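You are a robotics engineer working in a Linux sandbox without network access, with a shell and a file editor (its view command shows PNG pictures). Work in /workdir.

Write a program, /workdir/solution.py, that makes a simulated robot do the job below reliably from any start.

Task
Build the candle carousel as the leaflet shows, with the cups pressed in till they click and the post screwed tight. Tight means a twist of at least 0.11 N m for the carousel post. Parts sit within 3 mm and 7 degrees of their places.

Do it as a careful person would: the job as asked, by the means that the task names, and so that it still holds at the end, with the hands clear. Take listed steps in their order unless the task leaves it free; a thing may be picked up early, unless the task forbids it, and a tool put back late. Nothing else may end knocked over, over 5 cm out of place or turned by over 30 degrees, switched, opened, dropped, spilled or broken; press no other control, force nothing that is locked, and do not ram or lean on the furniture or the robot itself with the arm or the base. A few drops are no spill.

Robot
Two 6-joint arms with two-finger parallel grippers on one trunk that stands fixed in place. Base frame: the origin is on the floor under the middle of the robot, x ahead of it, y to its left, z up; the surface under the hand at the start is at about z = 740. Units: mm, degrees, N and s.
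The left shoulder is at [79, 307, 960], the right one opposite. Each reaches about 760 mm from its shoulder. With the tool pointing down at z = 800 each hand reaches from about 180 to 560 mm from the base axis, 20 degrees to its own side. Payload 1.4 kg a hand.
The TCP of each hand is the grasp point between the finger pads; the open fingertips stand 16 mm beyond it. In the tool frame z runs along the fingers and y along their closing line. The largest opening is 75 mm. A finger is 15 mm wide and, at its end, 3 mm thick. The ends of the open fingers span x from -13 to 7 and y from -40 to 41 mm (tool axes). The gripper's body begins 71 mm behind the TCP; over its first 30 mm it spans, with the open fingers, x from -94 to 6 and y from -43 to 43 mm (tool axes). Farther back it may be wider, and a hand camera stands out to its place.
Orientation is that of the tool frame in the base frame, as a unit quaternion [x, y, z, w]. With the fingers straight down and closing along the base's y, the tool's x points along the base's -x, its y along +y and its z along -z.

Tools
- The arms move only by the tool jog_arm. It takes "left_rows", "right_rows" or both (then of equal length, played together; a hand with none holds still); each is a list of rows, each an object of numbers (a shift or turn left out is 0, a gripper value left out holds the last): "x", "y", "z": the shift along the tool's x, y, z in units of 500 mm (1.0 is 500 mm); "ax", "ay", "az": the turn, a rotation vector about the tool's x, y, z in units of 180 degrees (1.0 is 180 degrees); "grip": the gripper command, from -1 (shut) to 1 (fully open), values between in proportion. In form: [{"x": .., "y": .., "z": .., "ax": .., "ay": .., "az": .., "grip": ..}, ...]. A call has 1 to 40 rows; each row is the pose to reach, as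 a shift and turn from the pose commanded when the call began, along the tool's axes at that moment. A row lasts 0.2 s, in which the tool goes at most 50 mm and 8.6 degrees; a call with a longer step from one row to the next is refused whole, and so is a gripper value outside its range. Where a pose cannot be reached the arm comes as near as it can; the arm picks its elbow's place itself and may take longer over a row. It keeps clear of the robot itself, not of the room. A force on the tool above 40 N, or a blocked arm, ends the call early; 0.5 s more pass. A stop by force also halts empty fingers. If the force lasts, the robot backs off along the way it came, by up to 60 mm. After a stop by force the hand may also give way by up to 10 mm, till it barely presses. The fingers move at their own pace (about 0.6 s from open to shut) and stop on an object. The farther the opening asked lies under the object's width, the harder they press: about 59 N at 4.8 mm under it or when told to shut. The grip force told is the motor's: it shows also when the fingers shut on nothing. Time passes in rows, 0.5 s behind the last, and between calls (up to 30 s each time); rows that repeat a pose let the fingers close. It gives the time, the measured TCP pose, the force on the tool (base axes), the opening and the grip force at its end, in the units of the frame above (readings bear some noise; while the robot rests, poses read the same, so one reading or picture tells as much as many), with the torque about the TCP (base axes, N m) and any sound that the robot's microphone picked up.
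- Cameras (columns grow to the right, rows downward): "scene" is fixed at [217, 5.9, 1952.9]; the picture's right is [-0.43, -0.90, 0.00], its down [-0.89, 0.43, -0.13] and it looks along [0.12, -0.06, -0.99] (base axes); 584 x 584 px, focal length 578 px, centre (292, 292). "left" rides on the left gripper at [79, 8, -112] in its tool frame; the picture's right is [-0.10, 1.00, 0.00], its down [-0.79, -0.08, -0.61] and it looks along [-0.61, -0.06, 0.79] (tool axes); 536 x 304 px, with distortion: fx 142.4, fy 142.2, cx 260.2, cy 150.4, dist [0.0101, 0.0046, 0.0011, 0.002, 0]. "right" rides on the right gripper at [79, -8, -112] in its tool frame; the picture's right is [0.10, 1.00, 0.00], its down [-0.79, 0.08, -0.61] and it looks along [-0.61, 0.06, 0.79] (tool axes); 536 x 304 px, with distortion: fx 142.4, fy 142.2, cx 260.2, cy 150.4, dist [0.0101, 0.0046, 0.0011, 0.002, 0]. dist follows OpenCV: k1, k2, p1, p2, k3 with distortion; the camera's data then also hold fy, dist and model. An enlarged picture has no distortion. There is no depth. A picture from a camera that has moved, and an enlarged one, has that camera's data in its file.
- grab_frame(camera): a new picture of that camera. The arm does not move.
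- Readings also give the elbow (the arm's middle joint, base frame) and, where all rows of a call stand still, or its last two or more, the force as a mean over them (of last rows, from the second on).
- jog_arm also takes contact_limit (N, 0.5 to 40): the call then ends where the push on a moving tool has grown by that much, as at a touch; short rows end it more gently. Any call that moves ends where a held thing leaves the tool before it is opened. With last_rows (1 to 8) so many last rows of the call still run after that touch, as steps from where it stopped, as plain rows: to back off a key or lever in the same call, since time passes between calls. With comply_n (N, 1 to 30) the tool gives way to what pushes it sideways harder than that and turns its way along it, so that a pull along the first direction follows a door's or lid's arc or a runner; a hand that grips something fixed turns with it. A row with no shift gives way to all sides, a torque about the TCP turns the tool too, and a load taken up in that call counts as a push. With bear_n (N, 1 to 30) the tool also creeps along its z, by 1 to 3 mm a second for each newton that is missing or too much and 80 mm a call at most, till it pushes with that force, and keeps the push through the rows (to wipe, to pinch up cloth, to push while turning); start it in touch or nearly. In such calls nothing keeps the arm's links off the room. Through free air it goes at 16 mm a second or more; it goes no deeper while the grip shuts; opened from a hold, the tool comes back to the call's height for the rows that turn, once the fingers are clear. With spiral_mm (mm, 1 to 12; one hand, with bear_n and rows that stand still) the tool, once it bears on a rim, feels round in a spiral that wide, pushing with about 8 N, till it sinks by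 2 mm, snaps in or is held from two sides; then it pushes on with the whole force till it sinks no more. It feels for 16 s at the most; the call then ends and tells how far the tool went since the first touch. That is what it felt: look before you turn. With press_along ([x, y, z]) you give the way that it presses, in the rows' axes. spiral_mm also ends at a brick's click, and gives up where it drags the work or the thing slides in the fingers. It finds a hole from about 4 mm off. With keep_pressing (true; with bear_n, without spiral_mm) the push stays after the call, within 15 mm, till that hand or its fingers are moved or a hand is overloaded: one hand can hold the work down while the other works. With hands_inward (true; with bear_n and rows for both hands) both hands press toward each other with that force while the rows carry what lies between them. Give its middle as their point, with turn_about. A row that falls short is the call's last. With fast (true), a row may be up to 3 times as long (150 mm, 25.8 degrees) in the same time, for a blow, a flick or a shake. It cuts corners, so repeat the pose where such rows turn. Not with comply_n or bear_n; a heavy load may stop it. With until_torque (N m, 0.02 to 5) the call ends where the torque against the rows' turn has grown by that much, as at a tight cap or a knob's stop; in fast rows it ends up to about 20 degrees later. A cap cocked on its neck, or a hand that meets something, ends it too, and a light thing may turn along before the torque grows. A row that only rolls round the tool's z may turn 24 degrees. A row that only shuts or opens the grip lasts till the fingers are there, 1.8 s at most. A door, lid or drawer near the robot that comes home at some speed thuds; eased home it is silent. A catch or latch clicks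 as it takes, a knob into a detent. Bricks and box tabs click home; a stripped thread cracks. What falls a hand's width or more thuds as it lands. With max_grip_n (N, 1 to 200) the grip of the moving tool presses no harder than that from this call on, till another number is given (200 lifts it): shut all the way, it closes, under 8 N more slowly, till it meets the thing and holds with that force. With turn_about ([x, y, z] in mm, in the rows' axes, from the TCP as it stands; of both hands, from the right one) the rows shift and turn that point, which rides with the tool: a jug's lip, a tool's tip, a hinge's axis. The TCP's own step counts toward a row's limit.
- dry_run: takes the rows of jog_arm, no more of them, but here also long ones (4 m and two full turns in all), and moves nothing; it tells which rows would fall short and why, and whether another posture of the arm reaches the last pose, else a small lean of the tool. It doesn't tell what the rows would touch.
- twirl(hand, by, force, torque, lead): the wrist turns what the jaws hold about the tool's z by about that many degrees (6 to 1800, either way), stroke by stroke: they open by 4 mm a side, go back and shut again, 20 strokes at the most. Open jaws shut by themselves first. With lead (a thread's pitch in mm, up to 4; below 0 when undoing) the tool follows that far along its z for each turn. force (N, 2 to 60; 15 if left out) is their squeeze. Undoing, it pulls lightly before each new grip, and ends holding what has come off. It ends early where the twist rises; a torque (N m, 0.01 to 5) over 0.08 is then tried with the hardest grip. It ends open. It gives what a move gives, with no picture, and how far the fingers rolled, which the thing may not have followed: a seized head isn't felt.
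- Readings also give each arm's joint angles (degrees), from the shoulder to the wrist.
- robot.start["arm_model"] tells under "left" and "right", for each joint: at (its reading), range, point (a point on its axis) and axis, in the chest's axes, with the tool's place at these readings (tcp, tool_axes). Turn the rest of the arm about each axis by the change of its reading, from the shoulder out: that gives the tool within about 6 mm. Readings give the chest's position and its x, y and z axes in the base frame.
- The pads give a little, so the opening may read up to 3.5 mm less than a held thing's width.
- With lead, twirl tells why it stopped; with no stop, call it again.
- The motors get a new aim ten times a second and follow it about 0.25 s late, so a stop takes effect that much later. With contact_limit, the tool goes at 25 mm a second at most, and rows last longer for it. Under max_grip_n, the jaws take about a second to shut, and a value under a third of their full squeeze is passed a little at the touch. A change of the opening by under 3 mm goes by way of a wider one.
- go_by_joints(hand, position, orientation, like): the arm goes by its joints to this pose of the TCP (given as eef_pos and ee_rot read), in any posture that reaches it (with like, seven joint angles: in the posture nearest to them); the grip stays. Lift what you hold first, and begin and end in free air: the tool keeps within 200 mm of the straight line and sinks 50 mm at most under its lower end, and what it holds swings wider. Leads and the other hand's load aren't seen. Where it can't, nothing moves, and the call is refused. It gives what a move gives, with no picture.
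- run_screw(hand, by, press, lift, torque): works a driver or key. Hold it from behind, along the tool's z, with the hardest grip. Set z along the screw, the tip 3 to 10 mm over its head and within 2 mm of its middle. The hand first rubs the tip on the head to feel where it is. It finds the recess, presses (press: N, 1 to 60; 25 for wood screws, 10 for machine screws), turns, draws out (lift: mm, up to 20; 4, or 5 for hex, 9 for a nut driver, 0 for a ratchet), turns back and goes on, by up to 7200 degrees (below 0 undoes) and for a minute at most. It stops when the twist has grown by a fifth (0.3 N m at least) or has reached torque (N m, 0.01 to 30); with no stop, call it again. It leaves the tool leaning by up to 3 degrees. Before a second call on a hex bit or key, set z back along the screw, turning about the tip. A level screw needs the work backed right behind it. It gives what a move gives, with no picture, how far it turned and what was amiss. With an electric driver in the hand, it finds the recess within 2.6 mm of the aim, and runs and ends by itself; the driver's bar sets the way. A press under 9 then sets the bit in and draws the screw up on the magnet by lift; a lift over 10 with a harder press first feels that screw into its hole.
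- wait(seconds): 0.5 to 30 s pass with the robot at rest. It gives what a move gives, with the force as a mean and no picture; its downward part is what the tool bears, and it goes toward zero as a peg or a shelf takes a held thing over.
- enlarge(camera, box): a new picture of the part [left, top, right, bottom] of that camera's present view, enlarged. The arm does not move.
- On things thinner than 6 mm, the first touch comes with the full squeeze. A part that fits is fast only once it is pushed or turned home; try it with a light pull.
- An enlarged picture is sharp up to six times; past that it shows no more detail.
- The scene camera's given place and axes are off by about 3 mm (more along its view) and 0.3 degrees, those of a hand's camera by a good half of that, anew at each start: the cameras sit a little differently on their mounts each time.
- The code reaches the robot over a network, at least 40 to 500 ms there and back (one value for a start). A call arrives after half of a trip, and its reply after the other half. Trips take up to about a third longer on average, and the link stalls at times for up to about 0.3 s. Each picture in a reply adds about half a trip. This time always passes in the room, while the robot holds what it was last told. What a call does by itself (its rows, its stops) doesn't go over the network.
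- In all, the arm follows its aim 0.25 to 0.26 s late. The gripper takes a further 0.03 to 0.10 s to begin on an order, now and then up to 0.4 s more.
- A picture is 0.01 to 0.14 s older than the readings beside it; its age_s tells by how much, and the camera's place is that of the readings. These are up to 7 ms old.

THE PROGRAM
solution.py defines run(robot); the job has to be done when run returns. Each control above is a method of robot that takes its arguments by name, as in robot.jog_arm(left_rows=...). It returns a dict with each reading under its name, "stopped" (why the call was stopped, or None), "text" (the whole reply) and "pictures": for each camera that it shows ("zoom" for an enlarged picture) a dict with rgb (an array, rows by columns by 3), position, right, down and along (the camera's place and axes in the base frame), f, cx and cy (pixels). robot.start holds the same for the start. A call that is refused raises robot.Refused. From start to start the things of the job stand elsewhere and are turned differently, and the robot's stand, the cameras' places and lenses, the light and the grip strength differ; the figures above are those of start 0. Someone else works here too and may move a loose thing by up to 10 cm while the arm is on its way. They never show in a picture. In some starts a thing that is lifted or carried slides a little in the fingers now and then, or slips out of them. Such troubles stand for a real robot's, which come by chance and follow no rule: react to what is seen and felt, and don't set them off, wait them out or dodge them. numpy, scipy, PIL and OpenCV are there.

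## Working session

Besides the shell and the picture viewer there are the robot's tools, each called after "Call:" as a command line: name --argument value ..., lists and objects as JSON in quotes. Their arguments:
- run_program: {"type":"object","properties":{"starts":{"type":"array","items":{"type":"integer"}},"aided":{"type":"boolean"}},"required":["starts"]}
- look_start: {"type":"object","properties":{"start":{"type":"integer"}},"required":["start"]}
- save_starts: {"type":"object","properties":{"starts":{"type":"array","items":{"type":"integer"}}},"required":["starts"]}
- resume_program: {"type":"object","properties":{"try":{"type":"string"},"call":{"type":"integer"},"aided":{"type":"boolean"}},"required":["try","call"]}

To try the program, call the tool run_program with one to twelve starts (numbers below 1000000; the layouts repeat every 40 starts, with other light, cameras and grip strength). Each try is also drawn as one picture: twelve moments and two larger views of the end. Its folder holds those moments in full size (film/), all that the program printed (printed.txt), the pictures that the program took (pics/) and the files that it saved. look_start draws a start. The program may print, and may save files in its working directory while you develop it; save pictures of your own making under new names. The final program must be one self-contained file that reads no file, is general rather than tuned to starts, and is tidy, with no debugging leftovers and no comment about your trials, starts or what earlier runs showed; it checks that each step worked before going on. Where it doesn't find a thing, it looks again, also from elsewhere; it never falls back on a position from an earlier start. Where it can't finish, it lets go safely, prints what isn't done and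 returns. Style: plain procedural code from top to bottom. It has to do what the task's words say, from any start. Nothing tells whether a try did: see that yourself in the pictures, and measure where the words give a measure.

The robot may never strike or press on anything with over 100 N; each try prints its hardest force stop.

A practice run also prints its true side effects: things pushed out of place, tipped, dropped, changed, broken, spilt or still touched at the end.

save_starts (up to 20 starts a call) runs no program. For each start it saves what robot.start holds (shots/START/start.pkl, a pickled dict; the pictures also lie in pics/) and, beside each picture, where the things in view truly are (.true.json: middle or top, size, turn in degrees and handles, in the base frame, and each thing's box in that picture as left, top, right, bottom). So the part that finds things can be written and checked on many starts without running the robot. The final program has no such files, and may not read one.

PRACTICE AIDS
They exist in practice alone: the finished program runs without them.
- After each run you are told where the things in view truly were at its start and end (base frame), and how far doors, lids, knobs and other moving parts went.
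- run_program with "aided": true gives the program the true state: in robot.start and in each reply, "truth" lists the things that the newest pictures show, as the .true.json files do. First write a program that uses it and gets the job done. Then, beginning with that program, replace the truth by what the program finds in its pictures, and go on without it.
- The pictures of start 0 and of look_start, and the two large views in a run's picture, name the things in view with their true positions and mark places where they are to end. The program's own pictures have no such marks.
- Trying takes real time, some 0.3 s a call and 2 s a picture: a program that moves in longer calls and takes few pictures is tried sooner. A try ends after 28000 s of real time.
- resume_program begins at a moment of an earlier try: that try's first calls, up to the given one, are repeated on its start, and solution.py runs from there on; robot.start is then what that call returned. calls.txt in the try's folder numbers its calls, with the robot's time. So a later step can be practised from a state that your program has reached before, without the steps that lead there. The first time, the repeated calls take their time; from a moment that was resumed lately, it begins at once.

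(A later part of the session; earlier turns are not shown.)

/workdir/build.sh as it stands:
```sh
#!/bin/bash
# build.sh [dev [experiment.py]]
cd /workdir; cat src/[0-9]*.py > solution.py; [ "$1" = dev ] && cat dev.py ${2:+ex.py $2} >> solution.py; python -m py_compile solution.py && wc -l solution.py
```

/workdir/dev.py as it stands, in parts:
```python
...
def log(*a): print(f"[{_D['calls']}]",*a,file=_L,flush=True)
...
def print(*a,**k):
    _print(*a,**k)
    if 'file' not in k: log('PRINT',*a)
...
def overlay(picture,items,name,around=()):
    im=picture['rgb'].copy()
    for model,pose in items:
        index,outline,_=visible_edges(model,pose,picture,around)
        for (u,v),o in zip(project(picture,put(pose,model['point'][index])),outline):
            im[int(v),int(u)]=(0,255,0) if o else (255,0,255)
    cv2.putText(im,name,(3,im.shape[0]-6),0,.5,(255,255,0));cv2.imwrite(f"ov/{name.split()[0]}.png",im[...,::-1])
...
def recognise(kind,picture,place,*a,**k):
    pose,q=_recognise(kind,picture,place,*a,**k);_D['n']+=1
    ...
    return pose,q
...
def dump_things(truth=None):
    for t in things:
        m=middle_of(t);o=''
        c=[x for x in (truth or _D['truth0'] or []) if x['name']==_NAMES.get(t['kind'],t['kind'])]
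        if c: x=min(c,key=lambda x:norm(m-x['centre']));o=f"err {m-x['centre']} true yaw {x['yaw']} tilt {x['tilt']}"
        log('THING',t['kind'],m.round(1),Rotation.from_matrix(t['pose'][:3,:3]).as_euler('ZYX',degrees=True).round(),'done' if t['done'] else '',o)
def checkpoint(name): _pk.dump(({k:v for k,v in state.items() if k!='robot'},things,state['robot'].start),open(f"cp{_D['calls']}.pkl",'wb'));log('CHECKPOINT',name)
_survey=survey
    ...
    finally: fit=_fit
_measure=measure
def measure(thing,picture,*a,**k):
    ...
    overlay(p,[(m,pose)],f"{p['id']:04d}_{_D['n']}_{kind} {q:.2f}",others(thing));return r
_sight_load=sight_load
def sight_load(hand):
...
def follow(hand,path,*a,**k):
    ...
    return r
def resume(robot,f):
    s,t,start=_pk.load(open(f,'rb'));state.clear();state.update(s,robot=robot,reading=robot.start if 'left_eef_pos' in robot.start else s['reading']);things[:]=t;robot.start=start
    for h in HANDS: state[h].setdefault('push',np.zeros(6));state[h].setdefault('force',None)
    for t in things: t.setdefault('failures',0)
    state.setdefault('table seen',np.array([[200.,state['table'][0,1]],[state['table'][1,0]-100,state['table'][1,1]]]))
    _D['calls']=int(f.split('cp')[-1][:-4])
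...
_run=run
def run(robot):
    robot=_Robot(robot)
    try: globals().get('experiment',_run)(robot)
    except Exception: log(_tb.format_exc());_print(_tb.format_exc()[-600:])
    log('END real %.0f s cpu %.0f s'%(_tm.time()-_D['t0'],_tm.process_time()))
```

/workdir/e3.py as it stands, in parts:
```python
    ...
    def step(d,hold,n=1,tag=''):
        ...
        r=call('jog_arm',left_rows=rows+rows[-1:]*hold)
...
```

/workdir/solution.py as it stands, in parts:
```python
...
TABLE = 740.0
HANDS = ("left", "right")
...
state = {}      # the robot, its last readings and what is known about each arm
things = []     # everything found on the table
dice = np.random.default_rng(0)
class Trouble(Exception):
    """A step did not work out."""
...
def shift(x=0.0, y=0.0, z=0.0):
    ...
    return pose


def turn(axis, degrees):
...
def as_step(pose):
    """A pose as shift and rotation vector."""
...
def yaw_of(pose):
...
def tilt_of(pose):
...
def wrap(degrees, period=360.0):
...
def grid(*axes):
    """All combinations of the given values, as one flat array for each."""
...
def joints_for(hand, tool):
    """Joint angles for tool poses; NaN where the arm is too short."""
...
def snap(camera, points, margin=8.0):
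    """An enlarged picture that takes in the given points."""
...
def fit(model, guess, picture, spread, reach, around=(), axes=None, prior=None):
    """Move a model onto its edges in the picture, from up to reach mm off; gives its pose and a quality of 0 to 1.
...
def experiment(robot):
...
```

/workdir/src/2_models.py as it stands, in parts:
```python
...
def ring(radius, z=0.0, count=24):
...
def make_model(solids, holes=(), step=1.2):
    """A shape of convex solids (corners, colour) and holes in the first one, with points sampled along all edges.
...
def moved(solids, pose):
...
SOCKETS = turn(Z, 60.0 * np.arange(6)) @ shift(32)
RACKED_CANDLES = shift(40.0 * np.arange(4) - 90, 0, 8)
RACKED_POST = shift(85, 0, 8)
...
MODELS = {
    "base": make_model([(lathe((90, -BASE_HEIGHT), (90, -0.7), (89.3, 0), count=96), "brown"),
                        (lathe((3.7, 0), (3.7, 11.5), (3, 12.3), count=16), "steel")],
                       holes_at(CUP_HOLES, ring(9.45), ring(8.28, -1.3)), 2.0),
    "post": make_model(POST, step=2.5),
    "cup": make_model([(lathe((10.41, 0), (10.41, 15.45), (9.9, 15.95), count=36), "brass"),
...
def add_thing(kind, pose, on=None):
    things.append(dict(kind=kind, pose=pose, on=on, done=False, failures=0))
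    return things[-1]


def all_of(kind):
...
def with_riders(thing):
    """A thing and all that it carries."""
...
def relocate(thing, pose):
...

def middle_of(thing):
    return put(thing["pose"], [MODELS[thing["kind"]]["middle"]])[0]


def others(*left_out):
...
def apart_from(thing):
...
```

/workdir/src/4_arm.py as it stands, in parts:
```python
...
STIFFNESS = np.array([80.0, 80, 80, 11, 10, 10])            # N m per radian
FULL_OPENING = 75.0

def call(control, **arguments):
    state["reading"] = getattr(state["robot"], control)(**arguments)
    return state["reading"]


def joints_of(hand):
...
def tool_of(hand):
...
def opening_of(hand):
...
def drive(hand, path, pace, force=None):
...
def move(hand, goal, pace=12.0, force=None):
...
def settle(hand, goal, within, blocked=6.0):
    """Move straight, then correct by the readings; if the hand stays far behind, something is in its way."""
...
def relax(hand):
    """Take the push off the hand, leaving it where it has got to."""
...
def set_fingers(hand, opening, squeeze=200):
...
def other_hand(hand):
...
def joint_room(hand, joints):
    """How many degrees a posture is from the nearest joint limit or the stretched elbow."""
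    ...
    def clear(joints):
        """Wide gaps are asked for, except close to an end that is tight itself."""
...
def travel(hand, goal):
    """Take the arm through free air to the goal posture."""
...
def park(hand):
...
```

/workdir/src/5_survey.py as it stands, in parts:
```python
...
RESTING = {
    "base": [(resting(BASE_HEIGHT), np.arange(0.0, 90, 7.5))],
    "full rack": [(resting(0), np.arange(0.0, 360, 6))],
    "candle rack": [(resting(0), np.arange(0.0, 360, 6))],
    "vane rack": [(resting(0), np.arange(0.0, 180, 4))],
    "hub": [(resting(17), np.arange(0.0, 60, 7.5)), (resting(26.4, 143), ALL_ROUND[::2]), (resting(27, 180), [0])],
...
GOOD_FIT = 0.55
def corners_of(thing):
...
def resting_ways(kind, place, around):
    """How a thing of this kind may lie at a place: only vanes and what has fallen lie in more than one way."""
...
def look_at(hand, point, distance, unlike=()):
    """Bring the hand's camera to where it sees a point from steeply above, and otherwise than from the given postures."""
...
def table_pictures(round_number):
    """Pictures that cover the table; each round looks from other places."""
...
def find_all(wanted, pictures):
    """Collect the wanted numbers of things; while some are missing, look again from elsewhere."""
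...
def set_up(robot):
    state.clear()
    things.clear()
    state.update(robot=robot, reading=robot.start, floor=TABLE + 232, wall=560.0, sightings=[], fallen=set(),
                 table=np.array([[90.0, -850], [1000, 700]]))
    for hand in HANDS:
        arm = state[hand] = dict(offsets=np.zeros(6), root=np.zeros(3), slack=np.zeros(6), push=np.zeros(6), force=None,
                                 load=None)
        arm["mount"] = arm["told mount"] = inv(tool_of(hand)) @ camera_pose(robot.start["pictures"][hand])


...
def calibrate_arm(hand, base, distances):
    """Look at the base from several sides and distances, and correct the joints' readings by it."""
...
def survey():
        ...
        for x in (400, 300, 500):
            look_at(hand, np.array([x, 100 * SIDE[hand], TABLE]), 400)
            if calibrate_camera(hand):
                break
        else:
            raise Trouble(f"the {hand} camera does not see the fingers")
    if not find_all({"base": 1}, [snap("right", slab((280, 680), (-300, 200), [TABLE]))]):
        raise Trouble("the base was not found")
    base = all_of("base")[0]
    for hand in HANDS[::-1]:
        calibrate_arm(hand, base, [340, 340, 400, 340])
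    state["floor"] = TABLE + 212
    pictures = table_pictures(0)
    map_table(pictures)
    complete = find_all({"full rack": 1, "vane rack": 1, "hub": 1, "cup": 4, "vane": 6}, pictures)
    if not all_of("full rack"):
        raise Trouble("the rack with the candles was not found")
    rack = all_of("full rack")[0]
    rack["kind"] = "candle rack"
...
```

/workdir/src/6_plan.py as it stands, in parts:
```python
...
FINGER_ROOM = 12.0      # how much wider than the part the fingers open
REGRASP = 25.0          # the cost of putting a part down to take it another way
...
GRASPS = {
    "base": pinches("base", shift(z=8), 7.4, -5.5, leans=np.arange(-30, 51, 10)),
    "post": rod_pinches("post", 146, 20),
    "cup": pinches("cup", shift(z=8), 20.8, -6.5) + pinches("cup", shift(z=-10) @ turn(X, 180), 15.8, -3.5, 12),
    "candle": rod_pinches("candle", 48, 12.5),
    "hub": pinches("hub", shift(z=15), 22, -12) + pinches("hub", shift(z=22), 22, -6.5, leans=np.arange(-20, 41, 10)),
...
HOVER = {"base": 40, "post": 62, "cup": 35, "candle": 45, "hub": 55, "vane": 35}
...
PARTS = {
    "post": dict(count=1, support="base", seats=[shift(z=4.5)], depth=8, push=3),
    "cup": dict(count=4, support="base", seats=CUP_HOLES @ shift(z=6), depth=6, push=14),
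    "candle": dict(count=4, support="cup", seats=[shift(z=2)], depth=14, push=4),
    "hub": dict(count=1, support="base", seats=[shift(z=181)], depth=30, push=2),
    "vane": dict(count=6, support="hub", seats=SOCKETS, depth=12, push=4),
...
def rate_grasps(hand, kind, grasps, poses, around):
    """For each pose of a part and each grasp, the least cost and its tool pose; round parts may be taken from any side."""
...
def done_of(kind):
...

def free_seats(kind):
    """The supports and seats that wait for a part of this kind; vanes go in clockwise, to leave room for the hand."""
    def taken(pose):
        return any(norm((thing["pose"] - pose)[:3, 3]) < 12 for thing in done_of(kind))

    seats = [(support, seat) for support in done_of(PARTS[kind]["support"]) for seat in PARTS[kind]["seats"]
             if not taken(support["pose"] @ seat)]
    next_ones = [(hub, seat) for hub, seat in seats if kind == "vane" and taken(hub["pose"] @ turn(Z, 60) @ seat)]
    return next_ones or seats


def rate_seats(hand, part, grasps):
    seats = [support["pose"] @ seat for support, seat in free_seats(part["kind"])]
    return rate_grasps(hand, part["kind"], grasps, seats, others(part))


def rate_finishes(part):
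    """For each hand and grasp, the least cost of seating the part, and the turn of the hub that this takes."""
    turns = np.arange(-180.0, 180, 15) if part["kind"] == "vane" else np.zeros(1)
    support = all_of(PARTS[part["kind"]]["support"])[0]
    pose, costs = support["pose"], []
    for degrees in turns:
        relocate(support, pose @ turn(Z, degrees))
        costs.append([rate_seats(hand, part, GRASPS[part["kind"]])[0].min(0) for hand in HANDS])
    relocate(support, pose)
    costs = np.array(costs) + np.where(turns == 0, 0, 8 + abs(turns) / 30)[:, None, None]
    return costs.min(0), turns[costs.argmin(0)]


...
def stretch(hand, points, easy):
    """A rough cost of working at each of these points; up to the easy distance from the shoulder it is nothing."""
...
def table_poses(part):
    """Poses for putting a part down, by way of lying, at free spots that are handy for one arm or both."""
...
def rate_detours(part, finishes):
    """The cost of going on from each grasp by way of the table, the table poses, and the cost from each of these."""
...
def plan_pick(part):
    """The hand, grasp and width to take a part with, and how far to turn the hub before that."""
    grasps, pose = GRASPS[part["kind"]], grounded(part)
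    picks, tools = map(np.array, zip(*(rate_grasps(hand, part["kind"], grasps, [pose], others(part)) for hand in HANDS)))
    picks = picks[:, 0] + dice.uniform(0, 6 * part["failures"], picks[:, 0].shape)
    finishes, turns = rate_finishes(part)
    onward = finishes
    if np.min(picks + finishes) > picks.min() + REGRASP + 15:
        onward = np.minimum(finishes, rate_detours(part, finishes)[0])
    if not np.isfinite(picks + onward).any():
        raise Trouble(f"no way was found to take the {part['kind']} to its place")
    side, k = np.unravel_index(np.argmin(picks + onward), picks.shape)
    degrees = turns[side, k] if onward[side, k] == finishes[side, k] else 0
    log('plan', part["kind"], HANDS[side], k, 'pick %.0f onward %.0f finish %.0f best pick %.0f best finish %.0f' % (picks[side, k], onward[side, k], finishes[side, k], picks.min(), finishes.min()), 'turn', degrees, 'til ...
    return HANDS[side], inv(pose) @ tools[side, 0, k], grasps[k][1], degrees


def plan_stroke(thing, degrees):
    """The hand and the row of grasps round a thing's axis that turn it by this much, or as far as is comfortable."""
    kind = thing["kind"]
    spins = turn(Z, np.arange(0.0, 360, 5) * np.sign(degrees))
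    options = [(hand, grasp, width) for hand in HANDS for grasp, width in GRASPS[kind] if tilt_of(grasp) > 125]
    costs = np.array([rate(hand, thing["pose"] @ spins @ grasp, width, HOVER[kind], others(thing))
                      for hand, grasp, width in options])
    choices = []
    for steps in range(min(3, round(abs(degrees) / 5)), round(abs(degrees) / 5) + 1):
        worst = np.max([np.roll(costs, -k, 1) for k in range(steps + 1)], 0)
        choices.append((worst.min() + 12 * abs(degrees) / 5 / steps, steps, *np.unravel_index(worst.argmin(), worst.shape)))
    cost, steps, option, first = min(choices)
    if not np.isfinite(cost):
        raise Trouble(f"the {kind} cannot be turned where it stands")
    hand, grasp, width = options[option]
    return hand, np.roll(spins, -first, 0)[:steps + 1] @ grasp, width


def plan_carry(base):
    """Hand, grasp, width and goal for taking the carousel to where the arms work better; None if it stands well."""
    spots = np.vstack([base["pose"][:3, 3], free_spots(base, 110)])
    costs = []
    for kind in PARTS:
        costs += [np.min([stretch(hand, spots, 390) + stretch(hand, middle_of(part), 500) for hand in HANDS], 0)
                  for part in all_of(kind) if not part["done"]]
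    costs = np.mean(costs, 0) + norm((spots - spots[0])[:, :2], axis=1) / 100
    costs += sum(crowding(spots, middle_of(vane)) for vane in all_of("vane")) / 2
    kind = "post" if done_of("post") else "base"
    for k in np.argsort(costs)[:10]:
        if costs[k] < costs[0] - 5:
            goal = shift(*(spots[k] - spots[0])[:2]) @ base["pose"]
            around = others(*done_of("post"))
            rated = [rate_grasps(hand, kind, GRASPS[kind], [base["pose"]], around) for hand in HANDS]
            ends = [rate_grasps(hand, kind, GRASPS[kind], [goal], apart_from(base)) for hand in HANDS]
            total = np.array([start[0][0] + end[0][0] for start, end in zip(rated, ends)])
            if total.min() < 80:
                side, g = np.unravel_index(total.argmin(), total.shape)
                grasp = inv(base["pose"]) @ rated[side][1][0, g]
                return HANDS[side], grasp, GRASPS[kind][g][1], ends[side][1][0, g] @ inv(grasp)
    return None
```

```bash
cd /workdir && python - <<'EOF'
p='src/2_models.py';s=open(p).read()
s=s.replace('''    things.append(dict(kind=kind, pose=pose, on=on, done=False, failures=0))''','''    things.append(dict(kind=kind, pose=pose, on=on, seat=None, done=False, unsure=False, moves=0, failures=0))''')
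s=s.replace('''def middle_of(thing):''','''def root_of(thing):
    return root_of(thing["on"]) if thing["on"] else thing


def middle_of(thing):''')
open(p,'w').write(s)

p='src/4_arm.py';s=open(p).read()
s=s.replace('''    state["reading"] = getattr(state["robot"], control)(**arguments)
    return state["reading"]''','''    state["reading"] = getattr(state["robot"], control)(**arguments)
    state["clicks"] += any(sound in state["reading"]["text"].partition("heard:")[2] for sound in ("snap", "click"))
    return state["reading"]''')
open(p,'w').write(s)

p='src/5_survey.py';s=open(p).read()
s=s.replace('''sightings=[], fallen=set(),
                 table=np.array([[90.0, -850], [1000, 700]]))''','''sightings=[], fallen=set(),
                 clicks=0, table=np.array([[90.0, -850], [1000, 700]]))''')
s=s.replace('''force=None,
                                 load=None)''','''force=None,
                                 load=None, top=None)''')
open(p,'w').write(s)

p='src/6_plan.py';s=open(p).read()
a=s.index('def free_seats');b=s.index('def rate_finishes')
s=s[:a]+'''def free_seats(kind):
    """The supports and seat numbers that wait for a part of this kind; vanes go in clockwise, to leave room for the hand."""
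    def taken(support, number):
        return any(part["on"] is support and part["seat"] == number for part in done_of(kind))

    seats = [(support, number) for support in done_of(PARTS[kind]["support"]) for number in range(len(PARTS[kind]["seats"]))
             if not taken(support, number)]
    return [(hub, number) for hub, number in seats if kind == "vane" and taken(hub, (number + 1) % 6)] or seats


def seat_pose(kind, support, number):
    return support["pose"] @ PARTS[kind]["seats"][number]


def rate_seats(hand, part, grasps):
    kind = part["kind"]
    return rate_grasps(hand, kind, grasps, [seat_pose(kind, *seat) for seat in free_seats(kind)], others(part))


'''+s[b:]
s=s.replace("dice.uniform(0, 6 * part[\"failures\"], picks[:, 0].shape)","dice.uniform(0, 6 * part[\"failures\"] + part[\"moves\"] ** 2, picks[:, 0].shape)")
s=s.replace('''def plan_stroke''','''def plan_delivery(hand):
    """Where to take the part in the hand: its pose there, and the seat, or None if it must go by way of the table."""
    arm = state[hand]
    part, grasp = arm["load"], [(inv(arm["in hand"]), arm["width"])]
    costs, tools = rate_seats(hand, part, grasp)
    costs = costs[:, 0] + dice.uniform(0, 6 * part["failures"], len(costs))
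    best = costs.argmin()
    log('seat costs', costs.round())  # DEV
    if costs[best] + 40 * arm["misses"] > 60:
        _, poses, onward = rate_detours(part, rate_finishes(part)[0])
        table_costs, table_tools = rate_grasps(hand, part["kind"], grasp, poses, others(part))
        table_costs = table_costs[:, 0] + np.minimum(onward, 1000) + REGRASP
        spot = table_costs.argmin()
        log('table cost', table_costs[spot].round(), 'onward', onward[spot].round(), poses[spot][:3, 3], yaw_of(poses[spot]).round(), tilt_of(poses[spot]).round())  # DEV
        if table_costs[spot] + 15 < costs[best] + 40 * arm["misses"]:
            return table_tools[spot, 0] @ arm["in hand"], None
    if not np.isfinite(costs[best]):
        raise Trouble(f"no way was found to put the {part['kind']} anywhere")
    return tools[best, 0] @ arm["in hand"], free_seats(part["kind"])[best]


def plan_stroke''')
s=s.replace('''return HANDS[side], grasp, GRASPS[kind][g][1], ends[side][1][0, g] @ inv(grasp)''','''return HANDS[side], grasp, GRASPS[kind][g][1], HOVER[kind], ends[side][1][0, g] @ inv(grasp)''')
s=s.replace('"""Hand, grasp, width and goal for taking','"""Hand, grasp, width, hover and goal for taking')
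open(p,'w').write(s)
EOF
cat > src/7_hands.py <<'EOF'


# ---------------------------------------------------------------- watching the work

def find(thing, picture, reach=5.0, turns=()):
    """The pose and quality with which a thing shows in a picture, near where it is expected or turned by these angles."""
    pose = thing["pose"]
    level = thing["kind"] not in ("vane", "candle") and tilt_of(pose) < 4 and (thing["done"] or not thing["on"])
    prior = shift(*pose[:3, 3]) @ turn(Z, yaw_of(pose)) if level else pose
    spread = (4, 4, 1, 0.15, 0.15, 2) if level else (4, 4, 1, 1.5, 1.5, 2)
    guesses = [prior] + [prior @ turn(Z, degrees) for degrees in turns]
    guesses += list(shift(*ring(reach - 3, count=6).T) @ prior) if reach > 5 else []
    return max((fit(MODELS[thing["kind"]], guess, picture, spread, 5, others(thing)) for guess in guesses),
               key=lambda result: result[1])


def measure(thing, picture, reach=5.0, turns=()):
    """Correct a thing's pose by a picture, and with it that of the carousel if it is built in; tells whether it shows."""
    pose, quality = find(thing, picture, reach, turns)
    if quality > GOOD_FIT:
        if thing["done"]:
            relocate(root_of(thing), shift(*(pose - thing["pose"])[:3, 3]) @ root_of(thing)["pose"])
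        relocate(thing, pose)
    return quality > GOOD_FIT


def sight(hand, thing, reach=5.0, turns=()):
    if state[hand]["load"]:
        relocate(state[hand]["load"], load_pose(hand))
    if not measure(thing, snap(hand, corners_of(thing), reach + 3), reach, turns):
        thing["unsure"] = True
        raise Trouble(f"the {thing['kind']} is not where it was seen")


def load_pose(hand):
    return tool_of(hand) @ state[hand]["in hand"]


def holds(hand):
    return -4.5 < opening_of(hand) - state[hand]["width"] < 2


def sight_load(hand):
    """Find how the part sits between the fingers; it may have slid along them or turned about their closing line."""
    arm = state[hand]
    part = arm["load"]
    relocate(part, load_pose(hand))
    picture = snap(hand, corners_of(part), 12)
    pads = picture["tool"] @ shift(z=10)
    results = []
    for x, z, pitch in zip(*grid((0, -5, 5), (0, -5, 5), (0, -10, 10))):
        guess = pads @ shift(x, 0, z) @ turn(Y, pitch) @ shift(z=-10) @ arm["in hand"]
        pose, quality = fit(MODELS[part["kind"]], guess, picture, (2, 0.6, 2, 1, 3, 1.5), 3, with_riders(part)[1:], pads)
        results.append((quality - 0.03 * bool(results), pose))
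    quality, pose = max(results, key=lambda result: result[0])
    if quality < GOOD_FIT or not holds(hand):
        raise Trouble(f"the {part['kind']} does not show between the fingers")
    arm["in hand"] = inv(picture["tool"]) @ pose
    relocate(part, pose)


def view(thing, distance, again=False):
    """Bring a free hand's camera over a thing; again means from elsewhere than the last times, or with the other hand."""
    middle = middle_of(thing)
    hands = [hand for hand in HANDS if not state[hand]["load"]]
    earlier = thing["views"] = thing.get("views", [])[-3:] if again else []
    hand = min(hands, key=lambda hand: stretch(hand, middle, 330) + 25 * sum(side == hand for side, _ in earlier))
    earlier.append((hand, look_at(hand, middle, distance, [joints for side, joints in earlier if side == hand])))
    return hand


def match_riders(thing, picture, step):
    """Turn the base or the hub to where it fits a picture best together with the cups or vanes in it."""
    solids = list(MODELS[thing["kind"]]["solids"])
    riders = [rider for rider in things if rider["on"] is thing and rider["kind"] in ("cup", "vane")]
    for rider in riders:
        solids += moved(MODELS[rider["kind"]]["solids"], inv(thing["pose"]) @ rider["pose"])
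    model, turns = make_model(solids, MODELS[thing["kind"]]["holes"], 3.0), np.arange(0.0, 360, step)
    around = others(thing, *[rider for one in riders for rider in with_riders(one)])
    fits = [fit(model, thing["pose"] @ turn(Z, degrees), picture, (4, 4, 2, 0.5, 0.5, 5), 6, around) for degrees in turns]
    best = np.argmax([quality for _, quality in fits] + 0.05 * (turns == 0))
    relocate(thing, thing["pose"] @ turn(Z, yaw_of(inv(thing["pose"]) @ fits[best][0])))


def look_for(thing, reach, again=False):
    """Look at a thing from close by, and search for it this far round where it is thought to be."""
    kind, pose = thing["kind"], thing["pose"]
    picture = snap(view(thing, 130 + MODELS[kind]["radius"] + 1.3 * reach, again), corners_of(thing), reach)
    if thing["on"]:
        if kind == "hub":
            match_riders(thing, picture, 10)
        return measure(thing, picture, 10)
    yaws = np.array(RESTING[kind][0][1], float)
    ways = [(shift(*-pose[:2, 3]) @ pose, yaws - yaws[len(yaws) // 2])]
    ways += resting_ways(kind, middle_of(thing), apart_from(thing)) if len(with_riders(thing)) == 1 else []
    pose, quality = recognise(kind, picture, middle_of(thing), apart_from(thing), reach, ways)
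    if quality > GOOD_FIT:
        relocate(thing, pose)
        if kind == "base" and 0 < len(done_of("cup")) < 4:
            match_riders(thing, picture, 90)
    return quality > GOOD_FIT


def search_table(thing):
    """Look all over the table for a thing that is not near where it was."""
    kind, riders = thing["kind"], with_riders(thing)
    pictures = table_pictures(0)
    things[:] = others(*riders)
    try:
        found = find_all({kind: len(all_of(kind)) + 1}, pictures)
        pose = things.pop()["pose"] if found else thing["pose"]
    finally:
        things.extend(riders)
    relocate(thing, pose)
    return found


def come_loose(thing):
    """Note that a part is out of its place, and may lie any way round."""
    state["fallen"].add(thing["kind"])
    for rider in with_riders(thing)[thing["kind"] == "base":]:
        if rider["kind"] not in ("post", "cup") or not rider["done"]:
            rider.update(on=None, seat=None, done=False, unsure=True)
            state["fallen"].add(rider["kind"])


def inspect(thing):
    """Find a thing's pose anew; one that has gone is searched for round about, then all over the table."""
    found = look_for(thing, 20)
    if not found and thing["on"]:
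        inspect(root_of(thing))
        found = look_for(thing, 20, True) or look_for(thing, 20, True)
        if not found:
            come_loose(thing)
    if not found:
        found = look_for(thing, 20, True) or look_for(thing, 130) and look_for(thing, 20)
    if not found:
        state["fallen"].add(thing["kind"])
        found = (look_for(thing, 130, True) or search_table(thing)) and look_for(thing, 20)
    if not found:
        raise Trouble(f"a {thing['kind']} was not found")
    thing["unsure"] = False


def sits_well(hand, part):
    """Whether the camera shows a part in its seat, from where the hand is or else from other places."""
    kind, support = part["kind"], part["on"]
    for attempt in range(4):
        if attempt:
            hand = view(part, 190, attempt > 1)
        if measure(support, snap(hand, corners_of(support), 13), 10):
            goal = seat_pose(kind, support, part["seat"])
            relocate(part, goal @ turn(Z, yaw_of(inv(goal) @ part["pose"])) if kind != "vane" else goal @ DROOP)
            pose, quality = find(part, snap(hand, corners_of(part)))
            error = inv(goal) @ pose
            log('sits', kind, 'q %.2f' % quality, error[:3, 3], 'tilt %.1f' % tilt_of(error))  # DEV
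            if quality > GOOD_FIT and norm(error[:3, 3]) < 3 and tilt_of(error) < 7:
                return True
    return False


# ---------------------------------------------------------------- taking and placing

def approach(hand, part, grasp, width, hover):
    """Bring the open fingers round a part, correcting by the camera on the way down."""
    park(other_hand(hand))
    set_fingers(hand, width + FINGER_ROOM)
    travel(hand, joints_for(hand, shift(z=hover) @ part["pose"] @ grasp))
    sight(hand, part, 10)
    state[hand].update(width=width, hover=hover, top=tool_of(hand)[2, 3])
    settle(hand, shift(z=hover - 4) @ part["pose"] @ grasp, 3, 25)
    settle(hand, shift(z=14) @ part["pose"] @ grasp, 3)
    sight(hand, part)
    settle(hand, part["pose"] @ grasp, 1.0)


def rise(hand):
    """Go straight up to the height from which the hand came down."""
    top, state[hand]["top"] = state[hand]["top"], None
    if top is not None:
        move(hand, shift(z=max(0.0, top - tool_of(hand)[2, 3])) @ tool_of(hand))


def clasp(hand, part):
    set_fingers(hand, 0)
    if not holds(hand):
        raise Trouble(f"the fingers missed the {part['kind']}")


def unclasp(hand):
    relax(hand)
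    state[hand]["load"] = None
    set_fingers(hand, state[hand]["width"] + FINGER_ROOM)


def pick(hand, part, grasp, width, hover):
    approach(hand, part, grasp, width, hover)
    clasp(hand, part)
    part.update(on=None, seat=None)
    state[hand].update({"load": part, "in hand": inv(grasp), "misses": 0})
    rise(hand)
    sight_load(hand)


def bring_over(hand, goal):
    arm = state[hand]
    park(other_hand(hand))
    travel(hand, joints_for(hand, shift(z=arm["hover"]) @ goal @ inv(arm["in hand"])))
    arm["top"] = tool_of(hand)[2, 3]
    sight_load(hand)


def set_down(hand, goal):
    """Put the part in the hand on the table."""
    arm = state[hand]
    part = arm["load"]
    bring_over(hand, goal)
    settle(hand, shift(z=8) @ goal @ inv(arm["in hand"]), 2.5, 12)
    move(hand, goal @ inv(arm["in hand"]), 3.0, 1.5)
    relocate(part, shift(*(load_pose(hand) - goal)[:2, 3]) @ goal)
    part["moves"] += 1
    unclasp(hand)
    rise(hand)


def line_up(hand, support, seat, height, within, reach=5.0):
    """Hold the part this high above its seat, correcting by what the camera shows of its support."""
    for _ in range(4):
        sight(hand, support, reach)
        goal = support["pose"] @ shift(z=height) @ seat
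        error = as_step(inv(goal) @ load_pose(hand))
        if norm(error[:2]) < within and abs(error[2]) < 3 and norm(error[3:]) < 2:
            return
        move(hand, goal @ inv(state[hand]["in hand"]))


def push_home(hand, kind, goal):
    """Lower the part into its seat and press it; tells whether it went in."""
    depth, push, clicks = PARTS[kind]["depth"], PARTS[kind]["push"], state["clicks"]
    move(hand, goal @ inv(state[hand]["in hand"]), 3.0, 0.0)
    for force in (push, 1.8 * push):
        drive(hand, [], 3.0, force)
        height = load_pose(hand)[2, 3] - goal[2, 3] + ARM_FLEX * force
        log('pushed', kind, force, 'height %.1f' % height, 'clicks', state["clicks"] - clicks, state["reading"][hand + "_contact_force"])  # DEV
        if state["clicks"] > clicks if kind == "cup" else height < min(depth / 2, 5):
            return True
    return height < 1.5


def insert(hand, goal, support, number):
    """Put the part in the hand into a seat; if it catches on the rim, lift it and try again a little aside."""
    arm = state[hand]
    part = arm["load"]
    kind, seat = part["kind"], inv(support["pose"]) @ goal
    low = PARTS[kind]["depth"] + 7
    bring_over(hand, goal)
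    line_up(hand, support, seat, arm["hover"] - 4, 2.5, 10)
    for aside in shift(*np.vstack([np.zeros((2, 3)), ring(2.0, count=4)]).T):
        move(hand, support["pose"] @ shift(z=low) @ seat @ inv(arm["in hand"]))
        sight_load(hand)
        line_up(hand, support, aside @ seat, low, 0.8)
        if push_home(hand, kind, support["pose"] @ aside @ seat):
            unclasp(hand)
            relocate(part, support["pose"] @ seat)
            part.update(on=support, seat=number, done=kind != "post")
            rise(hand)
            return
        relax(hand)
    arm["misses"] += 1
    support["unsure"] = True
    raise Trouble(f"the {kind} does not go into its seat")


def stroke(hand, thing, grasps, force, **options):
    """Take hold of a thing, turn it along a row of grasps and let go; gives why the turn was stopped, if it was."""
    clasp(hand, thing)
    tools = thing["pose"] @ grasps
    path = joints_for(hand, shift(*(tool_of(hand) - tools[0])[:3, 3]) @ tools)
    if not np.all(joint_room(hand, path) > 0):
        raise Trouble("out of the arm's reach")
    drive(hand, path[1:3], 4.0, force)
    stopped = follow(hand, path[3:], 4.0, force, **options)
    unclasp(hand)
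    return stopped


def screw(post):
    """Turn the post home stroke by stroke, pressing so that the base stays put, till the twist rises twice running."""
    base = post["on"]
    hand, grasps, width = plan_stroke(post, -200)
    log('strokes', hand, len(grasps), tilt_of(grasps[0]))  # DEV
    approach(hand, post, grasps[0], width, HOVER["post"])
    tight = 0
    for _ in range(3 + 450 // len(grasps)):
        yaw = yaw_of(base["pose"])
        stopped = stroke(hand, post, grasps, 14.0, until_torque=0.18)
        if stopped and "torque" not in stopped:
            raise Trouble(f"the {hand} arm was stopped: {stopped}")
        sight(hand, base, 8, np.arange(-45.0, 45, 7.5))
        slip = wrap(yaw_of(base["pose"]) - yaw)
        tight = tight + 1 if stopped or abs(slip) > 10 else 0
        post["pose"] = post["pose"] @ turn(Z, -slip)
        sight(hand, post)
        height = (post["pose"] - base["pose"])[2, 3]
        log('stroke', 'stopped' * bool(stopped), 'slip %.1f' % slip, 'height %.1f' % height)  # DEV
        if tight >= 2 and height < 2:
            post.update(pose=base["pose"].copy(), done=True)
            rise(hand)
            return
        path = joints_for(hand, post["pose"] @ grasps)
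        if not np.all(joint_room(hand, path) > 0):
            raise Trouble("out of the arm's reach")
        drive(hand, path[np.argmin(norm(path - joints_of(hand), axis=1))::-1], 20.0)
        sight(hand, post)
        settle(hand, post["pose"] @ grasps[0], 1.5)
    raise Trouble("the post does not get tight")


def turn_hub(hub, degrees):
    hand, grasps, width = plan_stroke(hub, degrees)
    approach(hand, hub, grasps[0], width, HOVER["hub"])
    hub["unsure"] = True
    if stroke(hand, hub, grasps, 0.0):
        raise Trouble("the hub does not turn")
    relocate(hub, hub["pose"] @ grasps[-1] @ inv(grasps[0]))
    hub["unsure"] = False
    rise(hand)
    sight(hand, hub, 5, (-8, 8))
EOF
cat > src/8_job.py <<'EOF'


# ---------------------------------------------------------------- the job

def carry_carousel():
    """Take the carousel to where the arms work better, if there is such a place and it is seen to be free."""
    base, seen = all_of("base")[0], []
    while plan := plan_carry(base):
        hand, grasp, width, hover, goal = plan
        near = [thing for thing in others(base, *seen) if thing["kind"] in PARTS and not thing["on"]
                and norm((middle_of(thing) - goal[:3, 3])[:2]) < 220]
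        for thing in near:
            inspect(thing)
        seen += near
        if not near:
            log('carry', hand, base["pose"][:2, 3], goal[:2, 3], tilt_of(grasp))  # DEV
            state["carousel goal"] = goal
            pick(hand, base, grasp, width, hover)
            deliver(hand)
            return


def deliver(hand):
    """Take what is in the hand to its seat and see that it sits there, or put it on the table."""
    part = state[hand]["load"]
    goal, seat = (state["carousel goal"], None) if part["kind"] == "base" else plan_delivery(hand)
    if seat is None:
        set_down(hand, goal)
        part["unsure"] = True
        return
    insert(hand, goal, *seat)
    if part["done"] and not sits_well(hand, part):
        part["done"] = False
        come_loose(part)
        raise Trouble(f"the {part['kind']} does not sit well")


def advance(kind):
    """Do the next thing toward building in the parts of this kind."""
    base = all_of("base")[0]
    inspected = [thing for thing in things if thing["unsure"] and not is_held(thing)]
    for thing in inspected:
        inspect(thing)
    for hand in HANDS:
        if state[hand]["load"]:
            return deliver(hand)
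    waiting = [part for part in all_of(kind) if not part["done"]]
    if not waiting or not free_seats(kind):
        return None
    part = state["part"] = min(waiting, key=lambda part: (part["failures"] // 2, -part["moves"],
                                                          norm(middle_of(part) - middle_of(base))))
    if kind == "post" and part["on"] is base:
        return screw(part)
    if not done_of("hub") and state["carried for"].count(kind) < 1 + part["failures"] // 2:
        state["carried for"].append(kind)
        return carry_carousel()
    if not any(part is thing for thing in inspected):
        inspect(part)
    hand, grasp, width, degrees = plan_pick(part)
    if degrees:
        turn_hub(all_of("hub")[0], degrees)
        hand, grasp, width, _ = plan_pick(part)
    pick(hand, part, grasp, width, HOVER[kind])
    return deliver(hand)


def is_held(thing):
    return any(state[hand]["load"] is root_of(thing) for hand in HANDS)


def recover():
    """After a mishap: take the push off, note a part that has slipped out, and get the hands up and clear."""
    call("wait", seconds=2)
    for hand in HANDS:
        arm = state[hand]
        part = arm["load"]
        relax(hand)
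        if part and not holds(hand):
            relocate(part, load_pose(hand))
            relocate(part, shift(z=TABLE - corners_of(part)[:, 2].min()) @ part["pose"])
            state["fallen"].add(part["kind"])
            part["unsure"], arm["load"] = True, None
        if not arm["load"] and arm["top"] is not None:
            unclasp(hand)
        rise(hand)


def attempt(step, *arguments):
    """Take a step; tells whether it went without a mishap."""
    try:
        step(*arguments)
        return True
    except (Trouble, state["robot"].Refused) as trouble:
        state["last trouble"] = trouble
        log('TROUBLE', trouble)  # DEV
        return False


def build(kind):
    """Build in all parts of one kind; tells whether that worked."""
    mishaps = 0
    for _ in range(12 + 12 * PARTS[kind]["count"]):
        if len(done_of(kind)) == PARTS[kind]["count"] or not free_seats(kind) or mishaps > 8:
            break
        before = len(done_of(kind))
        if not attempt(advance, kind):
            mishaps += 1
            state["part"]["failures"] += 1
            attempt(recover)
        mishaps *= len(done_of(kind)) <= before
        checkpoint(kind)  # DEV
    return len(done_of(kind)) == PARTS[kind]["count"]


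def review():
    """Look the loosely sitting parts over once more; those that are out of place are to do again."""
    hub = all_of("hub")[0]
    inspect(hub)
    for part in done_of("vane") + done_of("hub") + done_of("candle"):
        hand = min(HANDS, key=lambda hand: norm(tool_of(hand)[:3, 3] - middle_of(hub)))
        if part["done"] and not sits_well(hand, part):
            come_loose(part)


def clear_hand(hand):
    """Put down what the hand still holds, and take it out of the way."""
    arm = state[hand]
    part = arm["load"]
    if part and part["kind"] == "base":
        set_down(hand, state["carousel goal"])
    elif part:
        poses = table_poses(part).reshape(-1, 4, 4)
        costs, tools = rate_grasps(hand, part["kind"], [(inv(arm["in hand"]), arm["width"])], poses, others(part))
        set_down(hand, tools[costs.argmin(), 0] @ arm["in hand"])
    park(hand)


def run(robot):
    set_up(robot)
    if attempt(survey):
        for _ in range(3):
            if not all(build(kind) for kind in PARTS):
                break
            if attempt(review) and all(len(done_of(kind)) == part["count"] for kind, part in PARTS.items()):
                break
    for hand in HANDS:
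        if not attempt(clear_hand, hand):
            attempt(recover)
            attempt(clear_hand, hand)
    missing = [f"{part['count'] - len(done_of(kind))} x {kind}" for kind, part in PARTS.items()
               if len(done_of(kind)) < part["count"]]
    print(f"Not built in: {', '.join(missing)} ({state['last trouble']})." if missing else "The carousel is built.")
EOF
python - <<'EOF'
p='/workdir/src/5_survey.py';s=open(p).read()
s=s.replace('''clicks=0, table=np.array([[90.0, -850], [1000, 700]]))''','''clicks=0, table=np.array([[90.0, -850], [1000, 700]]))
    state.update({"carried for": [], "last trouble": "not all parts were found"})''')
s=s.replace('''    base = all_of("base")[0]
    for hand in HANDS[::-1]:
        calibrate_arm(hand, base, [340''','''    base = state["part"] = all_of("base")[0]
    base["done"] = True
    for hand in HANDS[::-1]:
        calibrate_arm(hand, base, [340''')
open(p,'w').write(s)
p='/workdir/src/4_arm.py';s=open(p).read()
s=s.replace('''FULL_OPENING = 75.0''','''ARM_FLEX = 0.2                                              # mm per N that the readings do not show
FULL_OPENING = 75.0''')
open(p,'w').write(s)
p='/workdir/src/2_models.py';s=open(p).read()
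s=s.replace('''RACKED_CANDLES =''','''DROOP = shift(0.7, 0, 0.3) @ turn(Y, 5)      # how a vane hangs in its socket
RACKED_CANDLES =''',1)
open(p,'w').write(s)
s=open('/workdir/dev.py').read()
a=s.index('_measure=measure');b=s.index('_sight_load=sight_load')
s=s[:a]+'''_find=find
def find(thing,picture,*a,**k):
    old=thing['pose'];pose,q=_find(thing,picture,*a,**k);_D['n']+=1;kind=thing['kind'].replace(' ','')
    log('see',kind,'q %.2f'%q,'at',pose[:3,3].round(1),Rotation.from_matrix(pose[:3,:3]).as_euler('ZYX',degrees=True).round(1),'d',(pose-old)[:3,3].round(1),'rot %.1f'%norm(as_step(inv(old)@pose)[3:]))
    overlay(picture,[(MODELS[thing['kind']],pose)],f"{picture['id']:04d}_{_D['n']}_{kind} {q:.2f}",others(thing));return pose,q
'''+s[b:]
s=s.replace("""    for t in things: t.setdefault('failures',0)
""","""    for t in things:
        for k,v in dict(failures=0,seat=None,unsure=False,moves=0).items(): t.setdefault(k,v)
    for h in HANDS: state[h].setdefault('top',None)
    for k,v in {'clicks':0,'carried for':[],'last trouble':'','part':things[0]}.items(): state.setdefault(k,v)
    things[0]['done']=True
""")
s=s.replace("log('CHECKPOINT',name)","log('CHECKPOINT',name,'t %.0f'%state['reading']['time'],'real %.0f'%(_tm.time()-_D['t0']))")
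s=s.replace("""    try: globals().get('experiment',_run)(robot)
""","""    try: globals().get('experiment',_run)(robot)
""")
open('/workdir/dev.py','w').write(s)
open('/workdir/build.sh','w').write('''#!/bin/bash
# build.sh [dev [experiment.py]]
cd /workdir
if [ "$1" = dev ]; then cat src/[0-9]*.py dev.py ${2:+ex.py $2} > solution.py; else cat src/[0-9]*.py | grep -v "# DEV$" > solution.py; fi
python -m py_compile solution.py && wc -l solution.py
''')
open('/workdir/ex.py','w').write('''def go_on(robot,f):
    global set_up,survey
    set_up=lambda r:resume(r,f)
    survey=lambda:True
    _run(robot)
''')
EOF
./build.sh dev; pip list 2>/dev/null | grep -i -E "flake|lint|pycode"
```

```text
1944 solution.py
```

```bash
cd /workdir && wc -l src/*.py dev.py ex.py && cat build.sh
```

```text
  132 src/1_geometry.py
  151 src/2_models.py
  270 src/3_vision.py
  284 src/4_arm.py
  261 src/5_survey.py
  261 src/6_plan.py
  328 src/7_hands.py
  152 src/8_job.py
  105 dev.py
    5 ex.py
 1949 total
#!/bin/bash
# build.sh [dev [experiment.py]]
cd /workdir
if [ "$1" = dev ]; then cat src/[0-9]*.py dev.py ${2:+ex.py $2} > solution.py; else cat src/[0-9]*.py | grep -v "# DEV$" > solution.py; fi
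python -m py_compile solution.py && wc -l solution.py
```

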